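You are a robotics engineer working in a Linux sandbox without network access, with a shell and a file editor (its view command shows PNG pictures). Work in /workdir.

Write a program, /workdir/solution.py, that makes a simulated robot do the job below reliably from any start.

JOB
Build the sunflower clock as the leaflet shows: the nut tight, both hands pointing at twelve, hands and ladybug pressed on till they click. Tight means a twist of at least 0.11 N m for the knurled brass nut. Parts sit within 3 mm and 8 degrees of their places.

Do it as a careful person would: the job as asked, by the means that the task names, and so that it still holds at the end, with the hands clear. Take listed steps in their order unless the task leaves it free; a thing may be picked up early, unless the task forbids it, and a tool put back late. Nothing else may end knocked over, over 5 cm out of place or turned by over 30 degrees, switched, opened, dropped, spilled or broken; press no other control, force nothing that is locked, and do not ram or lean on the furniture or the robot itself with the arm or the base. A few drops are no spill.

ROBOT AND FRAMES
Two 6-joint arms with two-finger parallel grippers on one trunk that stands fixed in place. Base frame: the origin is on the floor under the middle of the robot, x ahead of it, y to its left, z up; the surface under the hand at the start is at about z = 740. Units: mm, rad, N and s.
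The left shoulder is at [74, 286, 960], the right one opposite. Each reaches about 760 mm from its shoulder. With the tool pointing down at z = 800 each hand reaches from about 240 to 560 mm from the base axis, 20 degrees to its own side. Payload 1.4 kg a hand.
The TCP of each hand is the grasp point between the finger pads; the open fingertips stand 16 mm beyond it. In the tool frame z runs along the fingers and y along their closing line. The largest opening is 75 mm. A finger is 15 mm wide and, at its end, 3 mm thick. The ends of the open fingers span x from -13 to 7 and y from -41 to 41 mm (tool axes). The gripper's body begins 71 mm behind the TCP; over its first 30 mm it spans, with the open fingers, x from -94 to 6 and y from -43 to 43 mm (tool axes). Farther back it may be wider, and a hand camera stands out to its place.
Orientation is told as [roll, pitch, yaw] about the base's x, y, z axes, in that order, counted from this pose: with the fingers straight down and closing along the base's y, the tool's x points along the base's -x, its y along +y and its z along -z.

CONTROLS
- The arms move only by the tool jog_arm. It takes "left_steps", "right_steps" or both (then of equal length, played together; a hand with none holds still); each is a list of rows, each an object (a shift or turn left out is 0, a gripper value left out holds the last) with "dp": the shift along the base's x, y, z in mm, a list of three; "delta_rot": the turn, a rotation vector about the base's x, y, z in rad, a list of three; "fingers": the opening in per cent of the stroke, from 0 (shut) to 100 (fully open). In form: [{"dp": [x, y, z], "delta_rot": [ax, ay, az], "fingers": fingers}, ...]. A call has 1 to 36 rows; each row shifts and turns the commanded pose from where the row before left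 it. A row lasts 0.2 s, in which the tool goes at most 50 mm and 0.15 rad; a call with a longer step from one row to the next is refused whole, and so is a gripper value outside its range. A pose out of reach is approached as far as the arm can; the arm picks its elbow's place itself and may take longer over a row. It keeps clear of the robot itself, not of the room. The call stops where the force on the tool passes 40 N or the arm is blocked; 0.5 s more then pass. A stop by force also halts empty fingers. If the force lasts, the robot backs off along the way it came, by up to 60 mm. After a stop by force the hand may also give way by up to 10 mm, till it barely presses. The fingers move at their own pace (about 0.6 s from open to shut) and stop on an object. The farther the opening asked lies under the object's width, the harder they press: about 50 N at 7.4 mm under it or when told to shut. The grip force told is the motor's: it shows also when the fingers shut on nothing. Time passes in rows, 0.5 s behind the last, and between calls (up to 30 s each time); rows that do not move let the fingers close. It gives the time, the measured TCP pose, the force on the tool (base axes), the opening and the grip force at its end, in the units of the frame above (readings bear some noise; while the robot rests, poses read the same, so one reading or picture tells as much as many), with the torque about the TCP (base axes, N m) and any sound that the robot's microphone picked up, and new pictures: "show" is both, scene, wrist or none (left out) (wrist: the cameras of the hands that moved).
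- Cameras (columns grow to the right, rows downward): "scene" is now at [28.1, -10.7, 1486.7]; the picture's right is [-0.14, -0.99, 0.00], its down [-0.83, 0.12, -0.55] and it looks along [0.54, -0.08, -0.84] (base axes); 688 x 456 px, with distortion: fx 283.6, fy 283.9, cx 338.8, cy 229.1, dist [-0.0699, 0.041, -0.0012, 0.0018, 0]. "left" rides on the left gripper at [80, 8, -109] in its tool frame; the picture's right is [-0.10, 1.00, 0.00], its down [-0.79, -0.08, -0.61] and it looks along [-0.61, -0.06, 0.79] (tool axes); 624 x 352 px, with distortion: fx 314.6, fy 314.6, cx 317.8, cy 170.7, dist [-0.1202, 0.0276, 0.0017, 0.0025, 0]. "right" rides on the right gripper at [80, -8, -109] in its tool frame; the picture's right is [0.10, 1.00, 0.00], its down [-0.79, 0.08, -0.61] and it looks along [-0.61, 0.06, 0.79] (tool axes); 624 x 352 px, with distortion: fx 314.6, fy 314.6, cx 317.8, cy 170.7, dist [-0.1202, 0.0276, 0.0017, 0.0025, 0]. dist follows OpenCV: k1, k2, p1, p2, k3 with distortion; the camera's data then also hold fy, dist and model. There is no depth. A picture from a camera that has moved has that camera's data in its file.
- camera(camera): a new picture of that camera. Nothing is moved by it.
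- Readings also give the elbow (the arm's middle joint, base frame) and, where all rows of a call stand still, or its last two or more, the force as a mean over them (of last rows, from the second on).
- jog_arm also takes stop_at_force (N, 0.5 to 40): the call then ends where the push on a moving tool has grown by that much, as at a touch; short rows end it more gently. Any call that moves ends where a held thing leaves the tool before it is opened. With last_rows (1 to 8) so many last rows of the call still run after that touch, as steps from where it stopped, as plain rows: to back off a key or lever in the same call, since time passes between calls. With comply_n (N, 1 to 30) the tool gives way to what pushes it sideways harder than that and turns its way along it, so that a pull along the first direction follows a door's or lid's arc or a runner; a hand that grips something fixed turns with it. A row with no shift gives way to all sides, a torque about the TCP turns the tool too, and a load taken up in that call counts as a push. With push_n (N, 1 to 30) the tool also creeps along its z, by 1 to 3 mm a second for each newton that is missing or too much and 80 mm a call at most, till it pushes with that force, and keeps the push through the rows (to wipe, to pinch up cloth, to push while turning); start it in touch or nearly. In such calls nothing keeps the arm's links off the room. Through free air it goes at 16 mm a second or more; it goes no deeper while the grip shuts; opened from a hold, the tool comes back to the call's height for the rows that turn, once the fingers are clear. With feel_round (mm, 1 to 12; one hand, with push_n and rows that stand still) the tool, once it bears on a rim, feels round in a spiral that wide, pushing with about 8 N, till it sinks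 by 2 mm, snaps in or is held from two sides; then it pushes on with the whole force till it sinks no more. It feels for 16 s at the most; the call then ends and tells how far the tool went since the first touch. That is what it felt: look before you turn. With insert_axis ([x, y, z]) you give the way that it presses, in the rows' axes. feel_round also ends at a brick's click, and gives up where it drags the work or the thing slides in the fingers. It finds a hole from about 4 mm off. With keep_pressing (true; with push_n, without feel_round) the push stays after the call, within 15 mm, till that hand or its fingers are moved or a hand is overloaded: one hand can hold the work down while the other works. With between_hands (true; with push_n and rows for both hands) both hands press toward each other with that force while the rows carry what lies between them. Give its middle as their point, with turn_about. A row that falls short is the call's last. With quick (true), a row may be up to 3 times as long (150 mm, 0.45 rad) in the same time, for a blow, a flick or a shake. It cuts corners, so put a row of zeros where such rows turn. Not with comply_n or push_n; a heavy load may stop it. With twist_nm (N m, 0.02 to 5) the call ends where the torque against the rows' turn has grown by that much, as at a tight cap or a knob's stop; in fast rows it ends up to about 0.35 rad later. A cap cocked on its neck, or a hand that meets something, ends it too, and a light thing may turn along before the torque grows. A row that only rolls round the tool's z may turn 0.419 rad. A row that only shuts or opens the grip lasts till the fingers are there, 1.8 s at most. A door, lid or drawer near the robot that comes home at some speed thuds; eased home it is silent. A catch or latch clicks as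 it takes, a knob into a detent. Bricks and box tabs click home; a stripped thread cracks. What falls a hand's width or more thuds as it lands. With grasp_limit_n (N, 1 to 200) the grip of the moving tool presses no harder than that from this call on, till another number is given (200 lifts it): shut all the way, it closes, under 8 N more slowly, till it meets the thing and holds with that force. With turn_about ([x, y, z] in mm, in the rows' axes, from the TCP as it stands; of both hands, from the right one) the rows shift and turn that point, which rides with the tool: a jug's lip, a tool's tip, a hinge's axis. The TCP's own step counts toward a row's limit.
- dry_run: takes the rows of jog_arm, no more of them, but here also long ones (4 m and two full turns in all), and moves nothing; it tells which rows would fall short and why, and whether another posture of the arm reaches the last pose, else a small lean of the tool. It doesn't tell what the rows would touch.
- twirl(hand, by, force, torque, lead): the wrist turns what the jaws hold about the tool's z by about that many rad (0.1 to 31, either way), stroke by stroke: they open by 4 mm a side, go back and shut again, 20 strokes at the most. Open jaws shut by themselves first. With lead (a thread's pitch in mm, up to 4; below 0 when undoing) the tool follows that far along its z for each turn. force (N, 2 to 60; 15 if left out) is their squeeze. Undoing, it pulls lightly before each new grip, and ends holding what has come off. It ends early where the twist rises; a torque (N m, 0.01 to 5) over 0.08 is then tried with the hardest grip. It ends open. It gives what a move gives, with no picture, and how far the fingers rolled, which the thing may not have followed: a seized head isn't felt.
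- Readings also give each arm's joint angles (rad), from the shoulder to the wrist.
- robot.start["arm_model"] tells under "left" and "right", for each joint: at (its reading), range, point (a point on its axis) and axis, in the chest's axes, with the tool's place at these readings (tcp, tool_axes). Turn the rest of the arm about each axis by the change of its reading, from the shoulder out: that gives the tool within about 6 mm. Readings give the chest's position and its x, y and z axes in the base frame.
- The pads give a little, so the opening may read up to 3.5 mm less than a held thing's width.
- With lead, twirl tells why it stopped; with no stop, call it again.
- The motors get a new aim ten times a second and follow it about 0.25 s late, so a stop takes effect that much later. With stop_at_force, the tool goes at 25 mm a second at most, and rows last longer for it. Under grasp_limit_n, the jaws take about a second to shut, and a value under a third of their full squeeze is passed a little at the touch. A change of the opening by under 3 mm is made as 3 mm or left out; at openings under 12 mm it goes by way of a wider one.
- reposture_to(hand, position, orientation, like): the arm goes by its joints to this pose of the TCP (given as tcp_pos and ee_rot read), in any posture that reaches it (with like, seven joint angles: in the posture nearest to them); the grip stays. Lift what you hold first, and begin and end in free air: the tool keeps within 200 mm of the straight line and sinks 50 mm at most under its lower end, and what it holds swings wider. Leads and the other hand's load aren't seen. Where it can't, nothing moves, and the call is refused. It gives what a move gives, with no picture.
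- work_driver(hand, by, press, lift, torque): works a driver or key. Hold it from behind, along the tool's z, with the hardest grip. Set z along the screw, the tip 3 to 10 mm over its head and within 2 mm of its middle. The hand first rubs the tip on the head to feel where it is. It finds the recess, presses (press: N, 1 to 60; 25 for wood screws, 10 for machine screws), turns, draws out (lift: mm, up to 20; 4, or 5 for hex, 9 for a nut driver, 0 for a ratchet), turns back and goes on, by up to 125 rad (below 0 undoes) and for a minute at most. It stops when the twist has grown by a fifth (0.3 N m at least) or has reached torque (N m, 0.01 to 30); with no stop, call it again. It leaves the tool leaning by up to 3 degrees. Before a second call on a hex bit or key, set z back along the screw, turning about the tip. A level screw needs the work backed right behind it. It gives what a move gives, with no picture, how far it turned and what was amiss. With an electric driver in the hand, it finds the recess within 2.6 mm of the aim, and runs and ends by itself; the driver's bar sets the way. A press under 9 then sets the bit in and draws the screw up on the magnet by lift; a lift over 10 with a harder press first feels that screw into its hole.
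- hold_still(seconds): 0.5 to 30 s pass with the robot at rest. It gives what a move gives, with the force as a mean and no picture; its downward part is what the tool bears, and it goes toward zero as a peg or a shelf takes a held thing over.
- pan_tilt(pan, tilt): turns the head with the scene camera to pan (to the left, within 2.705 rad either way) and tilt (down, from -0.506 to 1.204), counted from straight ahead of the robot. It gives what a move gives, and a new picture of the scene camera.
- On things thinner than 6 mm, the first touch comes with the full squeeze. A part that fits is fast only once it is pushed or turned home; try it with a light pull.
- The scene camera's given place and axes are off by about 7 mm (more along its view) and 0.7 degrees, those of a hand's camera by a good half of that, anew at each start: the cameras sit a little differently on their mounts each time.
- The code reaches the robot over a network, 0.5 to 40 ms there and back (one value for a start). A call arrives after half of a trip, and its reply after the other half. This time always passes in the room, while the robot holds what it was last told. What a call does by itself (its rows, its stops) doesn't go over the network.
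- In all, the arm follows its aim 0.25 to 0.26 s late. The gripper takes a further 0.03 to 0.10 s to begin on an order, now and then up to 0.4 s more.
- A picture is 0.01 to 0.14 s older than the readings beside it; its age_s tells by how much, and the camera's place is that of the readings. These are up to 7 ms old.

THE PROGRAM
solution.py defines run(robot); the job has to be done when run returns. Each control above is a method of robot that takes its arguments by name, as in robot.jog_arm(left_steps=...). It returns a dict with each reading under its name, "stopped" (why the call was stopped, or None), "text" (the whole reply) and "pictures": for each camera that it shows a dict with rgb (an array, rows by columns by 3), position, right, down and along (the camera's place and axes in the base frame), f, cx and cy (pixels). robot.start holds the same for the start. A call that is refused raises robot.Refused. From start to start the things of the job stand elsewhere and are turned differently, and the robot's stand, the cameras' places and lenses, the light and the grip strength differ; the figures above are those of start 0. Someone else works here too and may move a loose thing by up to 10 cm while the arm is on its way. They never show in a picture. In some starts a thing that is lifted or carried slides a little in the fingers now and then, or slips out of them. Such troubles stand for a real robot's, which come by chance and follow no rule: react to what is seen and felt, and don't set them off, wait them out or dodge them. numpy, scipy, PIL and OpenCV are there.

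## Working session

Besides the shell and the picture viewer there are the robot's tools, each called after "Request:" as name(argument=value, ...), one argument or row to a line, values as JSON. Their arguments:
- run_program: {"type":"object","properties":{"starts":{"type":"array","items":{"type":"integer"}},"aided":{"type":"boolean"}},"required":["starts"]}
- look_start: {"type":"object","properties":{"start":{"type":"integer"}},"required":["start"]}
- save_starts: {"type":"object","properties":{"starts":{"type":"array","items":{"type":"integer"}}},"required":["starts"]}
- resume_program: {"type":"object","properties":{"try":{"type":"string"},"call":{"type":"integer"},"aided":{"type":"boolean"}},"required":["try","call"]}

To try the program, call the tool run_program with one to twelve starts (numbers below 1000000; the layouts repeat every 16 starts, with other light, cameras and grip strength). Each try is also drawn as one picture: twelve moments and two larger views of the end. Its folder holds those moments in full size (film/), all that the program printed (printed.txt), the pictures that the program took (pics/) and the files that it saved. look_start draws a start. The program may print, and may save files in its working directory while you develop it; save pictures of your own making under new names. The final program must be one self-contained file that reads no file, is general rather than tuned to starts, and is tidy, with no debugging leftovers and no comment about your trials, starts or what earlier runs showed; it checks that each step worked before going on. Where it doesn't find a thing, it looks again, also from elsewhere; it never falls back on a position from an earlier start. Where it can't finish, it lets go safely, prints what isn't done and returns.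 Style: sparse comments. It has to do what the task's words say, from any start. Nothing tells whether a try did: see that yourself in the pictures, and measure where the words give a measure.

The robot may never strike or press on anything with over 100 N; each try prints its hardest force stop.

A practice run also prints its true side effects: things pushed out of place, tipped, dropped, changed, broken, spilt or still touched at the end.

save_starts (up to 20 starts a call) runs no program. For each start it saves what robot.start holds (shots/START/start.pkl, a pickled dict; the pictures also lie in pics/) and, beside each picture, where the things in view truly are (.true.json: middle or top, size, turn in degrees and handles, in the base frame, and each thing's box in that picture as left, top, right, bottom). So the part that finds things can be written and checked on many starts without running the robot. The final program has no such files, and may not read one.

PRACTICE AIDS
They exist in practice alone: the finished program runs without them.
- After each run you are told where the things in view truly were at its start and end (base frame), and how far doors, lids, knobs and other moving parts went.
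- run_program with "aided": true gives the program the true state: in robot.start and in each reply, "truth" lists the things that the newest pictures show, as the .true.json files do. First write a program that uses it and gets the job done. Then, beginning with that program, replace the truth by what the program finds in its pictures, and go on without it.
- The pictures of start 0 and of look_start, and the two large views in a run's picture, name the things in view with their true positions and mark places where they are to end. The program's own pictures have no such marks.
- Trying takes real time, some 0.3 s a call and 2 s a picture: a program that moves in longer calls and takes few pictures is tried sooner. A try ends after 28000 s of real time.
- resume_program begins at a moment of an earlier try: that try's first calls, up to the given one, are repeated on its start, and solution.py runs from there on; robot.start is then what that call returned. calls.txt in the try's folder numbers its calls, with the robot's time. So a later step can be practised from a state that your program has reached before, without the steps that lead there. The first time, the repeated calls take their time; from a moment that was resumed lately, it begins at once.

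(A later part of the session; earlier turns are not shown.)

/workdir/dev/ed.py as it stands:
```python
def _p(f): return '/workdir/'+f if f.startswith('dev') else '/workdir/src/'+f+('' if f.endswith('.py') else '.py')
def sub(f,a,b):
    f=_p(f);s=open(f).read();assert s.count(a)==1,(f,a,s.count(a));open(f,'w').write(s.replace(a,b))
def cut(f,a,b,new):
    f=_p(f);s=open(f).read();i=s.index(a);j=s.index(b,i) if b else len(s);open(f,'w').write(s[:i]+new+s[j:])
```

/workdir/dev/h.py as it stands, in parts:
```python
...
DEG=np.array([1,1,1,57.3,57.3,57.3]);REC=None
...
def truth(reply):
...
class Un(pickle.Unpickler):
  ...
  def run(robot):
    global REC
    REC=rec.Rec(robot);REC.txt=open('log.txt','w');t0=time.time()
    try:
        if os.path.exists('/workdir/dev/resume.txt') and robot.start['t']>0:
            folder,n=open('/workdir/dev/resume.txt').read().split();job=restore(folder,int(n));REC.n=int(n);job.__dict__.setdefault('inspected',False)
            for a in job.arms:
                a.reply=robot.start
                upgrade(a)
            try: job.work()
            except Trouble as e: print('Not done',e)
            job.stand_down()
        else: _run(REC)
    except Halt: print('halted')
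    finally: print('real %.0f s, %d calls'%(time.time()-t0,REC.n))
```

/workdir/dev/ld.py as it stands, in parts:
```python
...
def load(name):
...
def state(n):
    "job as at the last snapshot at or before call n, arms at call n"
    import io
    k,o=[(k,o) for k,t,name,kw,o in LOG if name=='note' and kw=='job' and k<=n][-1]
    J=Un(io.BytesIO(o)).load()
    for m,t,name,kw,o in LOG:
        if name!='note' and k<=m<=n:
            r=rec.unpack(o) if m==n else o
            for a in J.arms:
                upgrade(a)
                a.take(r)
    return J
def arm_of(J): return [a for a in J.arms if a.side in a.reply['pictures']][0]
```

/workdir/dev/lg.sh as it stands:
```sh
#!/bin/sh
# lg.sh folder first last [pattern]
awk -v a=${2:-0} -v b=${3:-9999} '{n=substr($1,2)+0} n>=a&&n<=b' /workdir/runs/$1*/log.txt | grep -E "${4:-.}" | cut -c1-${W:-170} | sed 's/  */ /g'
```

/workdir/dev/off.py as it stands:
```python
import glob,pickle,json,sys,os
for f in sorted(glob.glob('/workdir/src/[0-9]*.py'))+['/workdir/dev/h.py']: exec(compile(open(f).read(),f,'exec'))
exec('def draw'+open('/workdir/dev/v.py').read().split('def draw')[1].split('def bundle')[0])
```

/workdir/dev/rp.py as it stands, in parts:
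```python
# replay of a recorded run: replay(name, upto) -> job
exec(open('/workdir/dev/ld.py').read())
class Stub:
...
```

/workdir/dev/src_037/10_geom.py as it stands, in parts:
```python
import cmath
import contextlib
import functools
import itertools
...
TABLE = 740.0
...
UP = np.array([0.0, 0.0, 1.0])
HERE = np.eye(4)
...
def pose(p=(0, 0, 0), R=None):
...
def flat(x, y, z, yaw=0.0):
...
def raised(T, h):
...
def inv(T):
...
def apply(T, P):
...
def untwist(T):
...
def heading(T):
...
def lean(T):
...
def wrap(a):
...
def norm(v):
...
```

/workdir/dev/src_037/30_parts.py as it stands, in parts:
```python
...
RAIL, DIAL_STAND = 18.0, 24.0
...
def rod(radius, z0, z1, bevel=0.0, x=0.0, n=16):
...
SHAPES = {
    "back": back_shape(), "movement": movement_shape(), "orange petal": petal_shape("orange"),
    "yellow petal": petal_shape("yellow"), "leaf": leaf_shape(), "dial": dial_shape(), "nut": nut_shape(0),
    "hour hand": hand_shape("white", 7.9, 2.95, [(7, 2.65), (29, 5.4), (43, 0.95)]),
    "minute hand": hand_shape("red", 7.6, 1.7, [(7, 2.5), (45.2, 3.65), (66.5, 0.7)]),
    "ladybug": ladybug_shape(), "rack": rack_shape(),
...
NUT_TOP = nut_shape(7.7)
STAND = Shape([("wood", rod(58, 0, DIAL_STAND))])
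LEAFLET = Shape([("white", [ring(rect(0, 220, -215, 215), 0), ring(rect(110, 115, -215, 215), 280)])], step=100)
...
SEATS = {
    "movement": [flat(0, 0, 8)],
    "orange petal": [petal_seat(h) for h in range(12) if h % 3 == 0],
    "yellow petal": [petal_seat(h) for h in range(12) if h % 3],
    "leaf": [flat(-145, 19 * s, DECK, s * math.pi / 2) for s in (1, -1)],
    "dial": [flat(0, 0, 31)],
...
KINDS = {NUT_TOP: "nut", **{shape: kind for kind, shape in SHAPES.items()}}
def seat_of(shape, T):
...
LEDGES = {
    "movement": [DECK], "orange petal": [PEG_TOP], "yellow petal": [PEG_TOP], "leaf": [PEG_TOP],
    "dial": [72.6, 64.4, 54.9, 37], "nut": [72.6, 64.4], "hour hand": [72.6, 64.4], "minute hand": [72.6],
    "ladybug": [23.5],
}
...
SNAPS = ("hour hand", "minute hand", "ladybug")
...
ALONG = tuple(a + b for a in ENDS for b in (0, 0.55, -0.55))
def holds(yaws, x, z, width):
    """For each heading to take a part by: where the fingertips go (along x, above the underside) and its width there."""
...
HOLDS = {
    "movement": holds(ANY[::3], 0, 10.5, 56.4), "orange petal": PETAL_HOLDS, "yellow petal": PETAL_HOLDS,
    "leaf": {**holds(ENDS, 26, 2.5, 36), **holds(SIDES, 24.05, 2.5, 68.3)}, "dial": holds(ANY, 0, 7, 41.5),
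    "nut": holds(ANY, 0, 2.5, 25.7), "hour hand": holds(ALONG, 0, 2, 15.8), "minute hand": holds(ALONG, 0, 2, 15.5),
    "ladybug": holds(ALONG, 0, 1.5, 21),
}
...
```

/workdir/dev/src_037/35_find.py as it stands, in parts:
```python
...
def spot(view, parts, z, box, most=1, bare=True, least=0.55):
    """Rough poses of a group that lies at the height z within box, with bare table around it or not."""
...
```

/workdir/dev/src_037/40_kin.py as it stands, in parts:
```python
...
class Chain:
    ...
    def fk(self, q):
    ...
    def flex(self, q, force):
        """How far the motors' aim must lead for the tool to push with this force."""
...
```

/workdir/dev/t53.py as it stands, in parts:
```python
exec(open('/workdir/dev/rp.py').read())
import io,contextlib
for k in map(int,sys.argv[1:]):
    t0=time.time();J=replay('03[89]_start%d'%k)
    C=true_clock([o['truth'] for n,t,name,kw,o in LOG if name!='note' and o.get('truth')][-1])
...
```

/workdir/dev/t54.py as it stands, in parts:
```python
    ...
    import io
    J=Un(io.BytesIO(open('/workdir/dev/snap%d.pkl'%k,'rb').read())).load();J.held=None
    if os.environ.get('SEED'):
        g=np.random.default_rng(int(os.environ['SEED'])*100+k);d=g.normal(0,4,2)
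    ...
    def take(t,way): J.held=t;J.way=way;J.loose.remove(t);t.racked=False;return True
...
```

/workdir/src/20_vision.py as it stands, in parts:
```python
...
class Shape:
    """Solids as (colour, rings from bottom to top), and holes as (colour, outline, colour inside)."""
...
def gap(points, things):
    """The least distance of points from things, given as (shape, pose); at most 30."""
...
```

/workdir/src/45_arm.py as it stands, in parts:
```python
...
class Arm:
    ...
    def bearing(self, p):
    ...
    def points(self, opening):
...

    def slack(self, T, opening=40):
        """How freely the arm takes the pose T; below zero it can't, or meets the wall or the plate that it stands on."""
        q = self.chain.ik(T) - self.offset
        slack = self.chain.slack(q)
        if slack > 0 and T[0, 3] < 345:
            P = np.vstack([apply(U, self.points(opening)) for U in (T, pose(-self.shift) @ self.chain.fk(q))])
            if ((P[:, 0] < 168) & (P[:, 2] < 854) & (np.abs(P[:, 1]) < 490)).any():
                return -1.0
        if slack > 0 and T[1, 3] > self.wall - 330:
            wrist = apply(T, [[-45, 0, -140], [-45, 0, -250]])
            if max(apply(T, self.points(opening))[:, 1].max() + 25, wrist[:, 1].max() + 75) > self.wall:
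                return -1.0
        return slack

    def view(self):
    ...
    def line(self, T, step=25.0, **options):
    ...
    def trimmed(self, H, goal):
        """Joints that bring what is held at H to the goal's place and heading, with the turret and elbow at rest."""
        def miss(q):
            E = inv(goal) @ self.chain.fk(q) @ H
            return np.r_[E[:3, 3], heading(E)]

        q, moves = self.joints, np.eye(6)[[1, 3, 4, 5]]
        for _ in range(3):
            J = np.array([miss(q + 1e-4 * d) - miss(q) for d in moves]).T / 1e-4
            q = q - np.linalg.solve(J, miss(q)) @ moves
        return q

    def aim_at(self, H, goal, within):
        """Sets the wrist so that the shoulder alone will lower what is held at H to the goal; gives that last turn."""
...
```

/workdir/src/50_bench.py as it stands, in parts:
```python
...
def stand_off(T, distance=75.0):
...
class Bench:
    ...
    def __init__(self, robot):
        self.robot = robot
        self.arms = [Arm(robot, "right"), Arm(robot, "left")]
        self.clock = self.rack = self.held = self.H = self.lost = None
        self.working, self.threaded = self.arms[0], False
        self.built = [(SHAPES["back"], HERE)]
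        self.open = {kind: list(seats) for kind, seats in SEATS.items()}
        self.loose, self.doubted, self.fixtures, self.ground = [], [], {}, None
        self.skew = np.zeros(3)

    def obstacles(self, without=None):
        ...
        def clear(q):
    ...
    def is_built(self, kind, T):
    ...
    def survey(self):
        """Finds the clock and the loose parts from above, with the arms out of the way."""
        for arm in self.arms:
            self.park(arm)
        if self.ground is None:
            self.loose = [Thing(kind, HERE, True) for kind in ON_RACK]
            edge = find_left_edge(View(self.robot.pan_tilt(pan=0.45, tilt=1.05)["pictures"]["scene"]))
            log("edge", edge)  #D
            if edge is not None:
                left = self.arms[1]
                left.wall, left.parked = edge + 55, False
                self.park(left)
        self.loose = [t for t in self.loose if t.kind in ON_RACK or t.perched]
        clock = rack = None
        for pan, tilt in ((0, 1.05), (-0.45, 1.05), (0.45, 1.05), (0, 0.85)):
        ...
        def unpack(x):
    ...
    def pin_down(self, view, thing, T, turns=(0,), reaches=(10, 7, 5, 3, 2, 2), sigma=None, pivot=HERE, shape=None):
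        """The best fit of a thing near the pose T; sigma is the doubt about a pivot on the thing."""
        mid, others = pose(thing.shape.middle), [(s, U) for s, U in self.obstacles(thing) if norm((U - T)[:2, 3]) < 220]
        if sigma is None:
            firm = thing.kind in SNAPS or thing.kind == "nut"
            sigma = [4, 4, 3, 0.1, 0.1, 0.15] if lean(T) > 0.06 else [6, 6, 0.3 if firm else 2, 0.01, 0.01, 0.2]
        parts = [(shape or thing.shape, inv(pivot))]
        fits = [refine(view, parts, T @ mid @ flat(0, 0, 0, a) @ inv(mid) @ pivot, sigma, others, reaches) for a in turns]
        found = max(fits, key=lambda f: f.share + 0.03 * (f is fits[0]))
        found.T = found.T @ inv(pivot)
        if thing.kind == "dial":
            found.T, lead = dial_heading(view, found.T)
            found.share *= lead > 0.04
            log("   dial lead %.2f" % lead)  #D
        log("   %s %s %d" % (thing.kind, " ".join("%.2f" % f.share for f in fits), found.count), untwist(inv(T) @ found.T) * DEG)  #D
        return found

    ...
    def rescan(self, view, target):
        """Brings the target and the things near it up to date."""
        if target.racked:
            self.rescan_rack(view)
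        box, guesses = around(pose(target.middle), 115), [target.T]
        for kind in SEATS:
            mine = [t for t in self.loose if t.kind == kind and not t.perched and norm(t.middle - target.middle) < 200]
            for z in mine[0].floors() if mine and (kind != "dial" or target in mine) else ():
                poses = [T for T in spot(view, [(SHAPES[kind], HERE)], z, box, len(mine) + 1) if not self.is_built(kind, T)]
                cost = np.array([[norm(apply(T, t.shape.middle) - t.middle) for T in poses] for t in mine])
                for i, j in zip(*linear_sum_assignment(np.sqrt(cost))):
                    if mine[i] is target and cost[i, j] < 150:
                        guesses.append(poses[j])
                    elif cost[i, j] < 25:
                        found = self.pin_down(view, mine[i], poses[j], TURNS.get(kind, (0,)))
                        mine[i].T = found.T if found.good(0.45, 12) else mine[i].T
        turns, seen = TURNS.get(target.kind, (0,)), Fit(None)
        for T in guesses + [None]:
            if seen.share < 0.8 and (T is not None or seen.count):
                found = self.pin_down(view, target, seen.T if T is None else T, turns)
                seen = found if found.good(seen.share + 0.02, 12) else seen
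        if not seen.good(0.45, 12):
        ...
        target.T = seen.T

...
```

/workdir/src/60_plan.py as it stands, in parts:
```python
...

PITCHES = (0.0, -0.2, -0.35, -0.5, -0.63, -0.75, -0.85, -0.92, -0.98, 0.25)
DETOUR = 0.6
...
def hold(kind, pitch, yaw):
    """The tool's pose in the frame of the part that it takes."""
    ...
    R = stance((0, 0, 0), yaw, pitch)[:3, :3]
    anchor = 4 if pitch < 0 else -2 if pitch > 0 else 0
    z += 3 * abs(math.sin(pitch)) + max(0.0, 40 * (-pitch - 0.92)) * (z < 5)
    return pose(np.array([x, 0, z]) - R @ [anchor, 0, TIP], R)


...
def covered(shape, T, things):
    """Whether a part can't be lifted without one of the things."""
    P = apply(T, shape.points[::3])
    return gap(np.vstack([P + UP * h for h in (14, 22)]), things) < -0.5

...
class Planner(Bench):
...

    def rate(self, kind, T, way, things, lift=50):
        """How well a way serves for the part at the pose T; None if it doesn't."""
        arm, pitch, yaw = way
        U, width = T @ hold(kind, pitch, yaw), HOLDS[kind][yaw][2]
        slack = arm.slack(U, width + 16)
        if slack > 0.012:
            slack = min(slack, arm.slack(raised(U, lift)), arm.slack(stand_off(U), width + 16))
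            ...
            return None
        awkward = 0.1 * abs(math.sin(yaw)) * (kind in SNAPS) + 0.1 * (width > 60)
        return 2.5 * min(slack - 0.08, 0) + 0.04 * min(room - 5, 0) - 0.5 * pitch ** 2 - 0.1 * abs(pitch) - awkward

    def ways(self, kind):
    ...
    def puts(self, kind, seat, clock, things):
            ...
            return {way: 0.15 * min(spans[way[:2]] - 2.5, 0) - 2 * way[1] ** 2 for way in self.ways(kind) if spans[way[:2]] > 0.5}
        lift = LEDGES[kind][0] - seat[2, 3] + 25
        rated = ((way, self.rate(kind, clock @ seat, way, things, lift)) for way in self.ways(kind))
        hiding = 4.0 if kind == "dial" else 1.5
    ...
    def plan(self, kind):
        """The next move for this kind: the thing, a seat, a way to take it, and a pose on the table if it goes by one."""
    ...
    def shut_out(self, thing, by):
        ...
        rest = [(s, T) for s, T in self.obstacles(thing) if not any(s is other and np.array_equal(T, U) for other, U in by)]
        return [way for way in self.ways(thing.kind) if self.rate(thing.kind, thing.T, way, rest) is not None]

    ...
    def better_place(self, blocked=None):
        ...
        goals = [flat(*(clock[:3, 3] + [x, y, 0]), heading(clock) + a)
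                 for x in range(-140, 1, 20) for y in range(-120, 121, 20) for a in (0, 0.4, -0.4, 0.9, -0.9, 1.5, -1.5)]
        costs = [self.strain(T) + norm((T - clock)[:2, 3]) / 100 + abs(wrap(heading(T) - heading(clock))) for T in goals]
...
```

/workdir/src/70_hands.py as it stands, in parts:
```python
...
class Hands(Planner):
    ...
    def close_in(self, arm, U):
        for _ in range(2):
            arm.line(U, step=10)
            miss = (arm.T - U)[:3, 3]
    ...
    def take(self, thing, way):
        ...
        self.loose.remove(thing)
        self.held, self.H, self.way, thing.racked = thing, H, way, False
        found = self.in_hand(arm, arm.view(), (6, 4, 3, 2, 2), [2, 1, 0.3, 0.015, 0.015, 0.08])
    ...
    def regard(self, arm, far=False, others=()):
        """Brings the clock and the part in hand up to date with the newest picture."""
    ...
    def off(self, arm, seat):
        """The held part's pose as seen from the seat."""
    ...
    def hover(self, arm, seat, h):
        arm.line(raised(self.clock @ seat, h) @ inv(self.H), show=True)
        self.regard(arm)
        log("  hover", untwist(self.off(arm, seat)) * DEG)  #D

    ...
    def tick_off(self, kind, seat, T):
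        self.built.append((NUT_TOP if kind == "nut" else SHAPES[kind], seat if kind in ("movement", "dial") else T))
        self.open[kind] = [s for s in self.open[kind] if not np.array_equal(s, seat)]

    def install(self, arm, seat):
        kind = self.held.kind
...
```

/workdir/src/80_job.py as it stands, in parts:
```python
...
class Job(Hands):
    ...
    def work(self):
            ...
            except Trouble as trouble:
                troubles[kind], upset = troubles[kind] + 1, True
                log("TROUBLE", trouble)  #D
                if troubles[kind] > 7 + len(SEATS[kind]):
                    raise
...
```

View /workdir/view/s.png

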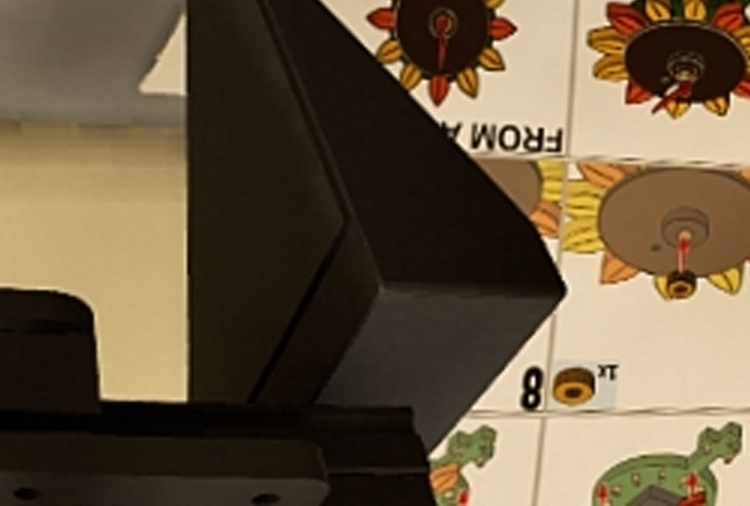

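```bash
cd /workdir && cat > /tmp/e.py <<'EOF'
exec(open('/workdir/dev/ed.py').read())
sub('10_geom','import cmath\n','import cmath\nimport collections\n')
sub('30_parts','STAND = Shape([("wood", rod(58, 0, DIAL_STAND))])','STAND = Shape([("wood", rod(58, 0, 5)), ("wood", rod(36, 5, DIAL_STAND))])')
sub('45_arm','''    def slack(self, T, opening=40):''','''    def slack(self, T, opening=40, push=0.0):''')
sub('45_arm','''        if slack > 0 and T[0, 3] < 345:
            P = np.vstack([apply(U, self.points(opening)) for U in (T, pose(-self.shift) @ self.chain.fk(q))])''','''        if slack > 0 and T[0, 3] < 345:
            aim = self.chain.fk(q + self.chain.flex(q, -UP * push) if push else q)
            P = np.vstack([apply(U, self.points(opening)) for U in (T, pose(-self.shift) @ aim)])''')
sub('60_plan','''    def rate(self, kind, T, way, things, lift=50):''','''    def rate(self, kind, T, way, things, lift=50, push=2.0):''')
sub('60_plan','''        slack = arm.slack(U, width + 16)
''','''        slack = arm.slack(U, width + 16, push)
''')
sub('60_plan','''0.1 * (width > 60)
''','''0.1 * (width > 60) + 0.2 * self.failures[kind, way]
''')
sub('60_plan','''        lift = LEDGES[kind][0] - seat[2, 3] + 25
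        rated = ((way, self.rate(kind, clock @ seat, way, things, lift)) for way in self.ways(kind))''','''        lift, push = LEDGES[kind][0] - seat[2, 3] + 25, 33 if kind in SNAPS else 7
        rated = ((way, self.rate(kind, clock @ seat, way, things, lift, push)) for way in self.ways(kind))''')
sub('60_plan','''    return gap(np.vstack([P + UP * h for h in (14, 22)]), things) < -0.5''','''    return gap(np.vstack([P + UP * h for h in (14, 22)]), [(s, U) for s, U in things if s in KINDS]) < -0.5''')
sub('60_plan','''        return [way for way in self.ways(thing.kind) if self.rate(thing.kind, thing.T, way, rest) is not None]''','''        ways = [] if covered(thing.shape, thing.T, rest) else self.ways(thing.kind)
        return [way for way in ways if self.rate(thing.kind, thing.T, way, rest) is not None]''')
sub('50_bench','''        self.skew = np.zeros(3)
''','''        self.skew, self.failures = np.zeros(3), collections.Counter()
''')
sub('50_bench','''            sigma = [4, 4, 3, 0.1, 0.1, 0.15] if lean(T) > 0.06 else [6, 6, 0.3 if firm else 2, 0.01, 0.01, 0.2]''','''            askew = lean(T) > 0.06 or thing.kind == "dial" and T[2, 3] < TABLE + 18
            sigma = [4, 4, 3, 0.1, 0.1, 0.15] if askew else [6, 6, 0.3 if firm else 2, 0.01, 0.01, 0.2]''')
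sub('50_bench','''                poses = [T for T in spot(view, [(SHAPES[kind], HERE)], z, box, len(mine) + 1) if not self.is_built(kind, T)]''','''                poses = spot(view, [(SHAPES[kind], HERE)], z, box, len(mine) + 1, least=0.35 if kind == "dial" else 0.55)
                poses = [T for T in poses if not self.is_built(kind, T)]''')
sub('70_hands','''        for _ in range(2):
            arm.line(U, step=10)''','''        for _ in range(3):
            arm.line(U, step=10)''')
sub('70_hands','''        arm, pitch, yaw = way
        G, width, planned''','''        arm, pitch, yaw = self.way = way
        G, width, planned''')
sub('70_hands','''self.held, self.H, self.way, thing.racked = thing, H, way, False''','''self.held, self.H, thing.racked = thing, H, False''')
sub('70_hands','''        arm.line(raised(self.clock @ seat, h) @ inv(self.H), show=True)
        self.regard(arm)
''','''        for _ in range(3):
            arm.line(raised(self.clock @ seat, h) @ inv(self.H), show=True)
            if self.off(arm, seat)[2, 3] > h - 4.5:
                break
        self.regard(arm)
''')
sub('70_hands','''        self.open[kind] = [s for s in self.open[kind] if not np.array_equal(s, seat)]
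''','''        self.open[kind] = [s for s in self.open[kind] if not np.array_equal(s, seat)]
        self.failures.clear()
''')
sub('80_job','''                troubles[kind], upset = troubles[kind] + 1, True
''','''                troubles[kind], upset = troubles[kind] + 1, True
                self.failures[kind, self.way] += 1
''')
EOF
python /tmp/e.py; python - <<'EOF'
s=open('/workdir/dev/h.py').read()
if 'failures' not in s:
    s=s.replace("job.__dict__.setdefault('inspected',False)","job.__dict__.setdefault('failures',collections.Counter())")
    open('/workdir/dev/h.py','w').write(s)
s=open('/workdir/dev/ld.py').read()
s=s.replace("    J=Un(io.BytesIO(o)).load()\n","    J=Un(io.BytesIO(o)).load();J.__dict__.setdefault('failures',collections.Counter())\n");open('/workdir/dev/ld.py','w').write(s)
s=open('/workdir/dev/t54.py').read()
s=s.replace("J.held=None\n    if os","J.held=None;J.failures=collections.Counter()\n    if os");open('/workdir/dev/t54.py','w').write(s)
EOF
W=150 dev/lg.sh 040_start68 1165 1397 'press.*snap|landed|settled lady' | tail -8; dev/lg.sh 028 0 9999 'press' | tail -4
cat > /tmp/q.py <<'EOF'
exec(open('/workdir/dev/rp.py').read())
load('040_start68');J=state(456)
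p=J.puts('ladybug',SEATS['ladybug'][0],J.clock,J.obstacles());print([(w[0].side,w[1],round(w[2],2),round(float(p[w]),2)) for w in sorted(p,key=p.get,reverse=True)[:8]])
print(J.plan('ladybug')[2:])
load('040_start66')
for n in (336,364,377):
    J=state(n);a=arm_of(J);t=[t for t in J.loose if t.kind=='dial'][0];J.fixtures[STAND]=flat(589,-478,740)
    try: J.rescan(a.view(),t);print(n,t.T[:3,3],lean(t.T)*57.3,heading(t.T)*57.3,J.plan('dial')[2:])
    except Trouble as e: print(n,e)
import io
for k in (55,56,57,59,63):
    J=Un(io.BytesIO(open('/workdir/dev/snap%d.pkl'%k,'rb').read())).load();load('03[89]_start%d'%k);tr=[o['truth'] for n,t,name,kw,o in LOG if name=='pan_tilt'][-1]
    for kind,T in truth({'truth':tr}):
        m=apply(T,SHAPES[kind].middle);a=min(J.arms,key=lambda a:norm((m-a.chain.base)[:2]));r=norm((m-a.chain.base+a.shift)[:2])
        if r>640: print(k,kind,a.side,m[:2],round(r),'rel heading',round(wrap(heading(T)-a.bearing(m))*57.3))
EOF
V=1 python /tmp/q.py
```

```text
[1338] landed 7.5 [-0. 1.3 6. ] [-0.2 1.3 5.5 -0.4 0.3 -0.2] [-0.3, 0.4, 2.6] 
[1351] landed 7.5 [ 0.9 -0.6 7.7] [ 1. -0.7 7.7 -0.4 0.1 -0.3] [0.8, 0.9, 6.0] 
[1361] landed 7.5 [0.5 0.5 6.7] [ 0.5 0.5 6.6 -0.1 0.1 -0.3] [-0.1, -1.0, 1.6] 
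[1368] landed 7.5 [0.5 0. 8.1] [ 0.6 -0.1 8.1 -0.3 -0.2 -0.6] [2.0, -0.7, 6.5] 
[1375] landed None [-1.5 -0.4 5.8] [-2. -0.7 1.1 0.2 -0.2 -0.7] [0.7, -0.4, 4.8] 
[1391] landed None [-3.6 -3.8 1.1] [-3.4 -3.6 0.9 -1.4 -0.1 -0.1] [0.5, 0.9, 4.5] 
[1393] press 17 [-0.8, 1.0, 14.0] snap [ 0.6 0.6 -1.7]
[1396] settled ladybug 0.58 69 [-0.8 -0. -0. 0. -0.1 1. ]
[484] press 12 [-0.4, 0.7, 11.6] [ 0.4 -0.5 -1.1]
[485] press 17 [-1.8, -1.0, 13.2] snap [ 0.1 -0.8 -2.4]
[501] press 12 [-1.6, 0.0, 11.9] [-0.1 -0.6 -0.4]
[502] press 17 [1.1, -0.3, 13.7] snap [-0.2 -0.7 -1.1]
[]
(None, None)Traceback (most recent call last):
  File "/tmp/q.py", line 7, in <module>
    J=state(n);a=arm_of(J);t=[t for t in J.loose if t.kind=='dial'][0];J.fixtures[STAND]=flat(589,-478,740)
                             ~~~~~~~~~~~~~~~~~~~~~~~~~~~~~~~~~~~~~~^^^
IndexError: list index out of range
```

```bash
cd /workdir && cat > /tmp/q.py <<'EOF'
exec(open('/workdir/dev/rp.py').read())
np.set_printoptions(precision=2)
load('040_start68');J=state(456);T=J.clock@SEATS['ladybug'][0];print(T[:3,3])
for arm in J.arms:
  for pitch in (0,0.25,0.45,-0.2):
    for yaw in HOLDS['ladybug']:
        U=T@hold('ladybug',pitch,yaw);s=[arm.slack(U,37,p) for p in (0,10,20,25,33)]
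        if s[0]>0: print(arm.side,pitch,round(yaw,2),np.array(s),arm.slack(raised(U,32)),arm.slack(stand_off(U),37),min(gap(apply(V,arm.points(29)),J.obstacles()) for V in (U,stand_off(U,20))))
EOF
python /tmp/q.py
```

```text
[251.12 -53.18 756.25]
right 0 0 [ 0.52  0.52 -1.   -1.   -1.  ] 0.5074403881881746 0.47218840950256813 0.8745212055778708
right 0 0.55 [ 0.5  0.5  0.5 -1.  -1. ] 0.48706482881287977 0.44680991745785437 0.0997941465859764
right 0 -0.55 [ 0.55  0.55 -1.   -1.   -1.  ] 0.5405157680985797 0.5130500846808398 0.43510327420331585
right 0.25 0 [0.44 0.44 0.44 0.44 0.44] 0.4356934422203744 0.375249266108093 -2.1674489978616887
right 0.25 0.55 [0.4 0.4 0.4 0.4 0.4] 0.387530720005631 0.30261726045821935 0.426099358379302
right 0.25 -0.55 [0.52 0.52 0.52 0.52 0.52] 0.5127718851872263 0.47424411018645185 0.05096882944542003
right 0.45 0 [0.37 0.37 0.37 0.37 0.37] 0.37011873105344173 0.1938936298750995 -5.265839508173093
right 0.45 0.55 [0.3 0.3 0.3 0.3 0.3] 0.23521493951242278 -0.024299314589068866 -1.0201943733290317
right 0.45 -0.55 [0.49 0.49 0.49 0.49 0.49] 0.48139287726370844 0.42907762612510986 -1.1693994802013528
right -0.2 0 [ 0.57 -1.   -1.   -1.   -1.  ] 0.5560936972185909 0.5350459699285893 2.1240742484599604
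right -0.2 0.55 [ 0.57 -1.   -1.   -1.   -1.  ] 0.5578705984599449 0.5387789618284454 0.5115271439137956
right -0.2 -0.55 [ 0.57 -1.   -1.   -1.   -1.  ] 0.5530108650080309 0.5289722605279394 0.9258623507187043
left 0 0 [ 0.39 -1.   -1.   -1.   -1.  ] 0.37677053343453343 0.3411045327513844 0.8745212055778708
left 0 0.55 [ 0.43 -1.   -1.   -1.   -1.  ] 0.42156312461442685 0.3983769259582337 0.0997941465859764
left 0 -0.55 [ 0.35 -1.   -1.   -1.   -1.  ] 0.341506792030984 0.29480428787121715 0.43510327420331585
left 0.25 0 [0.32 0.32 0.32 0.32 0.32] 0.31013312564501144 0.2447404284284791 -2.1674489978616887
left 0.25 0.55 [ 0.43  0.43  0.43 -1.   -1.  ] 0.41932644937378133 0.3919515747768609 0.426099358379302
left 0.25 -0.55 [0.23 0.23 0.23 0.23 0.23] 0.21465883341022343 0.04573181637454682 0.05096882944542003
left 0.45 0 [0.25 0.25 0.25 0.25 0.25] 0.24205400461262352 0.07840862311385255 -5.265839508173093
left 0.45 0.55 [0.41 0.41 0.41 0.41 0.41] 0.4076528476494852 0.3708829672335503 -1.0201943733290317
left 0.45 -0.55 [0.02 0.02 0.02 0.02 0.02] -0.06332048168466065 -0.3121394628614216 -1.1693994802013528
left -0.2 0 [ 0.43 -1.   -1.   -1.   -1.  ] 0.41791910134431526 0.3960851350593728 2.1240742484599604
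left -0.2 0.55 [ 0.36 -1.   -1.   -1.   -1.  ] 0.36320670820481826 0.3519087308383131 0.5115271439137956
left -0.2 -0.55 [ 0.43 -1.   -1.   -1.   -1.  ] 0.4209107030333606 0.402293612759364 0.9258623507187043
```

```bash
cd /workdir && cat > /tmp/e.py <<'EOF'
exec(open('/workdir/dev/ed.py').read())
sub('60_plan','''    anchor = 4 if pitch < 0 else -2 if pitch > 0 else 0
''','''    anchor = 4 if pitch < 0 else -2 * (pitch > 0) - 2 * (kind == "ladybug")
''')
sub('30_parts','''holds(ALONG, 0, 1.5, 21)''','''holds(ALONG, 0, 2.5, 21)''')
sub('60_plan','for x in range(-140, 1, 20)','for x in range(-140, 61, 20)')
EOF
python /tmp/e.py; cat > /tmp/q.py <<'EOF'
exec(open('/workdir/dev/rp.py').read())
import io
def show(J):
    p=J.puts('ladybug',SEATS['ladybug'][0],J.clock,J.obstacles());return len(p),[(w[0].side[0],w[1],round(w[2],2),round(float(p[w]),2)) for w in sorted(p,key=p.get,reverse=True)[:3]]
load('040_start68');J=state(456);print(show(J))
for dx in (-10,-20,-30,-40,-50,-60):
    K=state(456);K.clock[0,3]+=dx;print(dx,show(K))
for k in range(48,64):
    J=Un(io.BytesIO(open('/workdir/dev/snap%d.pkl'%k,'rb').read())).load();J.failures=collections.Counter();J.loose=[];J.built+=[(SHAPES[n],s) for n in SEATS if n not in('ladybug','nut') for s in SEATS[n]]
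    print(k,(J.clock@SEATS['ladybug'][0])[:2,3],show(J))
load('040_start66')
for n in (336,364,377):
    J=state(n-1);J.arms[0].take(rec.unpack([o for m,t,name,kw,o in LOG if m==n and name!='note'][0]));a=J.arms[0];t=[t for t in J.loose if t.kind=='dial'][0];J.fixtures[STAND]=flat(589,-478,740);os.environ['V']='1'
    try: J.rescan(a.view(),t);print(n,t.T[:3,3],lean(t.T)*57.3,heading(t.T)*57.3,J.plan('dial')[2:])
    except Trouble as e: print(n,e)
for k in (55,56,57,59,63):
    J=Un(io.BytesIO(open('/workdir/dev/snap%d.pkl'%k,'rb').read())).load();load('03[89]_start%d'%k);tr=[o['truth'] for n,t,name,kw,o in LOG if name=='pan_tilt'][-1]
    for kind,T in truth({'truth':tr}):
        m=apply(T,SHAPES[kind].middle);a=min(J.arms,key=lambda a:norm((m-a.chain.base)[:2]));r=norm((m-a.chain.base+a.shift)[:2])
        if r>640: print(k,kind,a.side,m[:2],round(r),'rel heading',round(wrap(heading(T)-a.bearing(m))*57.3))
EOF
python /tmp/q.py
```

```text
(2, [('l', 0.25, -0.55, -0.7), ('r', -0.5, 2.59, -0.8)])
-10 (0, [])
-20 (0, [])
-30 (0, [])
-40 (0, [])
-50 (0, [])
-60 (0, [])
48 [ 286.1 -202.4] (2, [('r', 0.0, 0, -0.08), ('r', 0.25, 0, -0.58)])
49 [ 255.8 -194.4] (1, [('r', 0.25, 0, -0.58)])
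50 [ 286.6 -100.4] (8, [('r', 0.0, 0, -0.08), ('l', 0.0, 0, -0.08), ('l', -0.2, 3.69, -0.23)])
51 [ 281.  -209.8] (2, [('r', 0.0, 0, -0.08), ('r', 0.25, 0, -0.58)])
52 [253.  -51.8] (4, [('r', 0.25, 0, -0.58), ('l', 0.25, 0, -0.58), ('l', -0.5, 3.69, -0.75)])
53 [291.  -34.7] (10, [('r', 0.0, 0, -0.08), ('l', 0.0, 0, -0.08), ('l', -0.2, 3.69, -0.23)])
54 [ 300.5 -114.9] (8, [('r', 0.0, 0, -0.08), ('l', -0.2, 3.69, -0.23), ('r', -0.2, 2.59, -0.23)])
55 [329.4 -79.1] (13, [('r', 0.0, 0, -0.08), ('l', 0.0, 0, -0.1), ('l', -0.2, 0, -0.2)])
56 [362.  -78.8] (39, [('r', 0.0, 0, -0.08), ('r', -0.2, 0, -0.2), ('l', -0.2, 0, -0.2)])
57 [ 688.  -136.7] (0, [])
58 [338.7 -98.9] (13, [('r', 0.0, 0, -0.08), ('r', -0.2, 0, -0.2), ('l', -0.2, 0, -0.2)])
59 [390.1 -99. ] (43, [('r', 0.0, 0, -0.08), ('r', -0.2, 0, -0.2), ('r', 0.0, 2.59, -0.21)])
60 [ 501.1 -183.7] (28, [('r', 0.0, 3.14, -0.0), ('r', 0.0, 0, -0.08), ('r', -0.2, 3.14, -0.1)])
61 [ 317.6 -132.8] (8, [('r', 0.0, 0, -0.08), ('l', -0.2, 0, -0.2), ('l', 0.0, 3.69, -0.22)])
62 [ 341.3 -147.4] (5, [('r', 0.0, 0, -0.08), ('r', -0.2, 0, -0.2), ('r', 0.0, 2.59, -0.21)])
63 [ 381.5 -152. ] (34, [('r', 0.0, 0, -0.08), ('r', -0.2, 0, -0.2), ('r', 0.0, 2.59, -0.23)])
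   dial lead 0.02
   dial 0.00 16 [  1.9  -1.8   0.4  -0.    0.1 134. ]
   dial lead 0.04
   dial 0.36 54 [-0.2  8.6 -1.2  0.2 -0.  -9.2]
   dial lead 0.31
   dial 0.84 132 [ 1.5 12.3  5.5 -3.5 -0.3 -8. ]
336 [ 604.1 -363.1  745.5] 3.54444855768794 -7.947784365793047 ((<__main__.Arm object at 0x7f53350326c0>, 0.25, 2.0943951023931953), None)
   dial lead 0.01
   dial 0.00 10 [ -1.1  -0.9   0.1  -0.   -0.  167.2]
   dial lead 0.00
   dial 0.00 11 [-2.4  2.3  0.   0.  -0.  96.8]
   dial lead 0.31
   dial 0.85 135 [ 1.8 12.3  6.  -3.4 -0.2 -8. ]
364 [ 604.4 -363.1  746. ] 3.4860279361342554 -8.00731983337785 ((<__main__.Arm object at 0x7f5335033020>, 0.25, 2.0943951023931953), None)
   dial lead 0.00
   dial 0.00 5 [-1.9 -2.9  0.2 -2.1  2.7 41.7]
   dial lead 0.02
   dial 0.00 11 [ 2.   3.3 -0.8  0.  -0.1 97.1]
   dial lead 0.30
   dial 0.84 137 [ 4.   9.7  5.6 -3.3 -0.1 -8. ]
377 [ 604.5 -362.   745.6] 3.4144867865419903 -7.998031663904149 ((<__main__.Arm object at 0x7f53350326c0>, 0.25, 2.0943951023931953), None)
55 yellow petal right [674.2  11. ] 688 rel heading 143
56 orange petal right [695.  -22.2] 693 rel heading 64
57 yellow petal left [735.9 170.8] 688 rel heading 84
57 yellow petal left [675.9  80.2] 654 rel heading -48
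57 dial right [ 688. -430.] 641 rel heading 22
59 yellow petal left [697.9  42.8] 688 rel heading 80
63 orange petal left [707.8  89.2] 681 rel heading -22
63 dial right [ 747. -462.] 706 rel heading -16
```

```bash
cd /workdir && cat > /tmp/e.py <<'EOF'
exec(open('/workdir/dev/ed.py').read())
sub('60_plan','''-2 * (pitch > 0) - 2 * (kind == "ladybug")''','''-3.5 if kind == "ladybug" else -2 * (pitch > 0)''')
sub('60_plan','''-0.98, 0.25)''','''-0.98, 0.13, 0.25)''')
sub('30_parts','''holds(ALONG, 0, 2.5, 21)''','''holds(ALONG, 0, 3.5, 21)''')
EOF
python /tmp/e.py; cat > /tmp/q.py <<'EOF'
exec(open('/workdir/dev/rp.py').read())
import io
def show(J):
    p=J.puts('ladybug',SEATS['ladybug'][0],J.clock,J.obstacles());return len(p),[(w[0].side[0],w[1],round(w[2],2),round(float(p[w]),2)) for w in sorted(p,key=p.get,reverse=True)[:3]]
load('040_start68');J=state(456);print(show(J))
T=J.clock@SEATS['ladybug'][0]
print([(p,round(gap(apply(T@hold('ladybug',p,0),J.arms[0].points(29)),J.obstacles()),1)) for p in (0,.13,.25)],[untwist(inv(seat_of(s,U))@U)*DEG for s,U in J.built if s is SHAPES['leaf']])
for dx in (-10,-20,-30,-40,-50,-60):
    K=state(456);K.clock[0,3]+=dx;print(dx,show(K))
for k in (48,49,50,51,52):
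    J=Un(io.BytesIO(open('/workdir/dev/snap%d.pkl'%k,'rb').read())).load();J.failures=collections.Counter();J.loose=[];J.built+=[(SHAPES[n],s) for n in SEATS if n not in('ladybug','nut') for s in SEATS[n]]
    print(k,(J.clock@SEATS['ladybug'][0])[:2,3],show(J))
EOF
python /tmp/q.py
```

```text
(3, [('r', 0.25, 0, -0.58), ('l', 0.25, 0, -0.58), ('r', -0.5, 2.59, -0.77)])
[(0, np.float64(4.7)), (0.13, np.float64(2.7)), (0.25, np.float64(0.6))] [array([ 0. ,  0. ,  1.2, -0.2,  6.7, -0. ]), array([ 0. , -0. ,  1.2, -0.1,  6.9,  0.1])]
-10 (1, [('r', 0.25, 0, -0.58)])
-20 (0, [])
-30 (0, [])
-40 (0, [])
-50 (0, [])
-60 (0, [])
48 [ 286.1 -202.4] (5, [('r', 0.0, 0, -0.01), ('r', 0.0, -0.55, -0.21), ('r', 0.0, 0.55, -0.22)])
49 [ 255.8 -194.4] (3, [('r', 0.0, 0.55, -0.22), ('r', 0.13, 0, -0.26), ('r', 0.25, 0, -0.57)])
50 [ 286.6 -100.4] (14, [('r', 0.0, 0, -0.01), ('l', 0.0, 0, -0.01), ('l', -0.2, 3.69, -0.21)])
51 [ 281.  -209.8] (5, [('r', 0.0, 0, -0.01), ('r', 0.0, -0.55, -0.21), ('r', 0.0, 0.55, -0.22)])
52 [253.  -51.8] (5, [('r', 0.25, 0, -0.57), ('l', 0.25, 0, -0.57), ('l', -0.5, 3.69, -0.72)])
```

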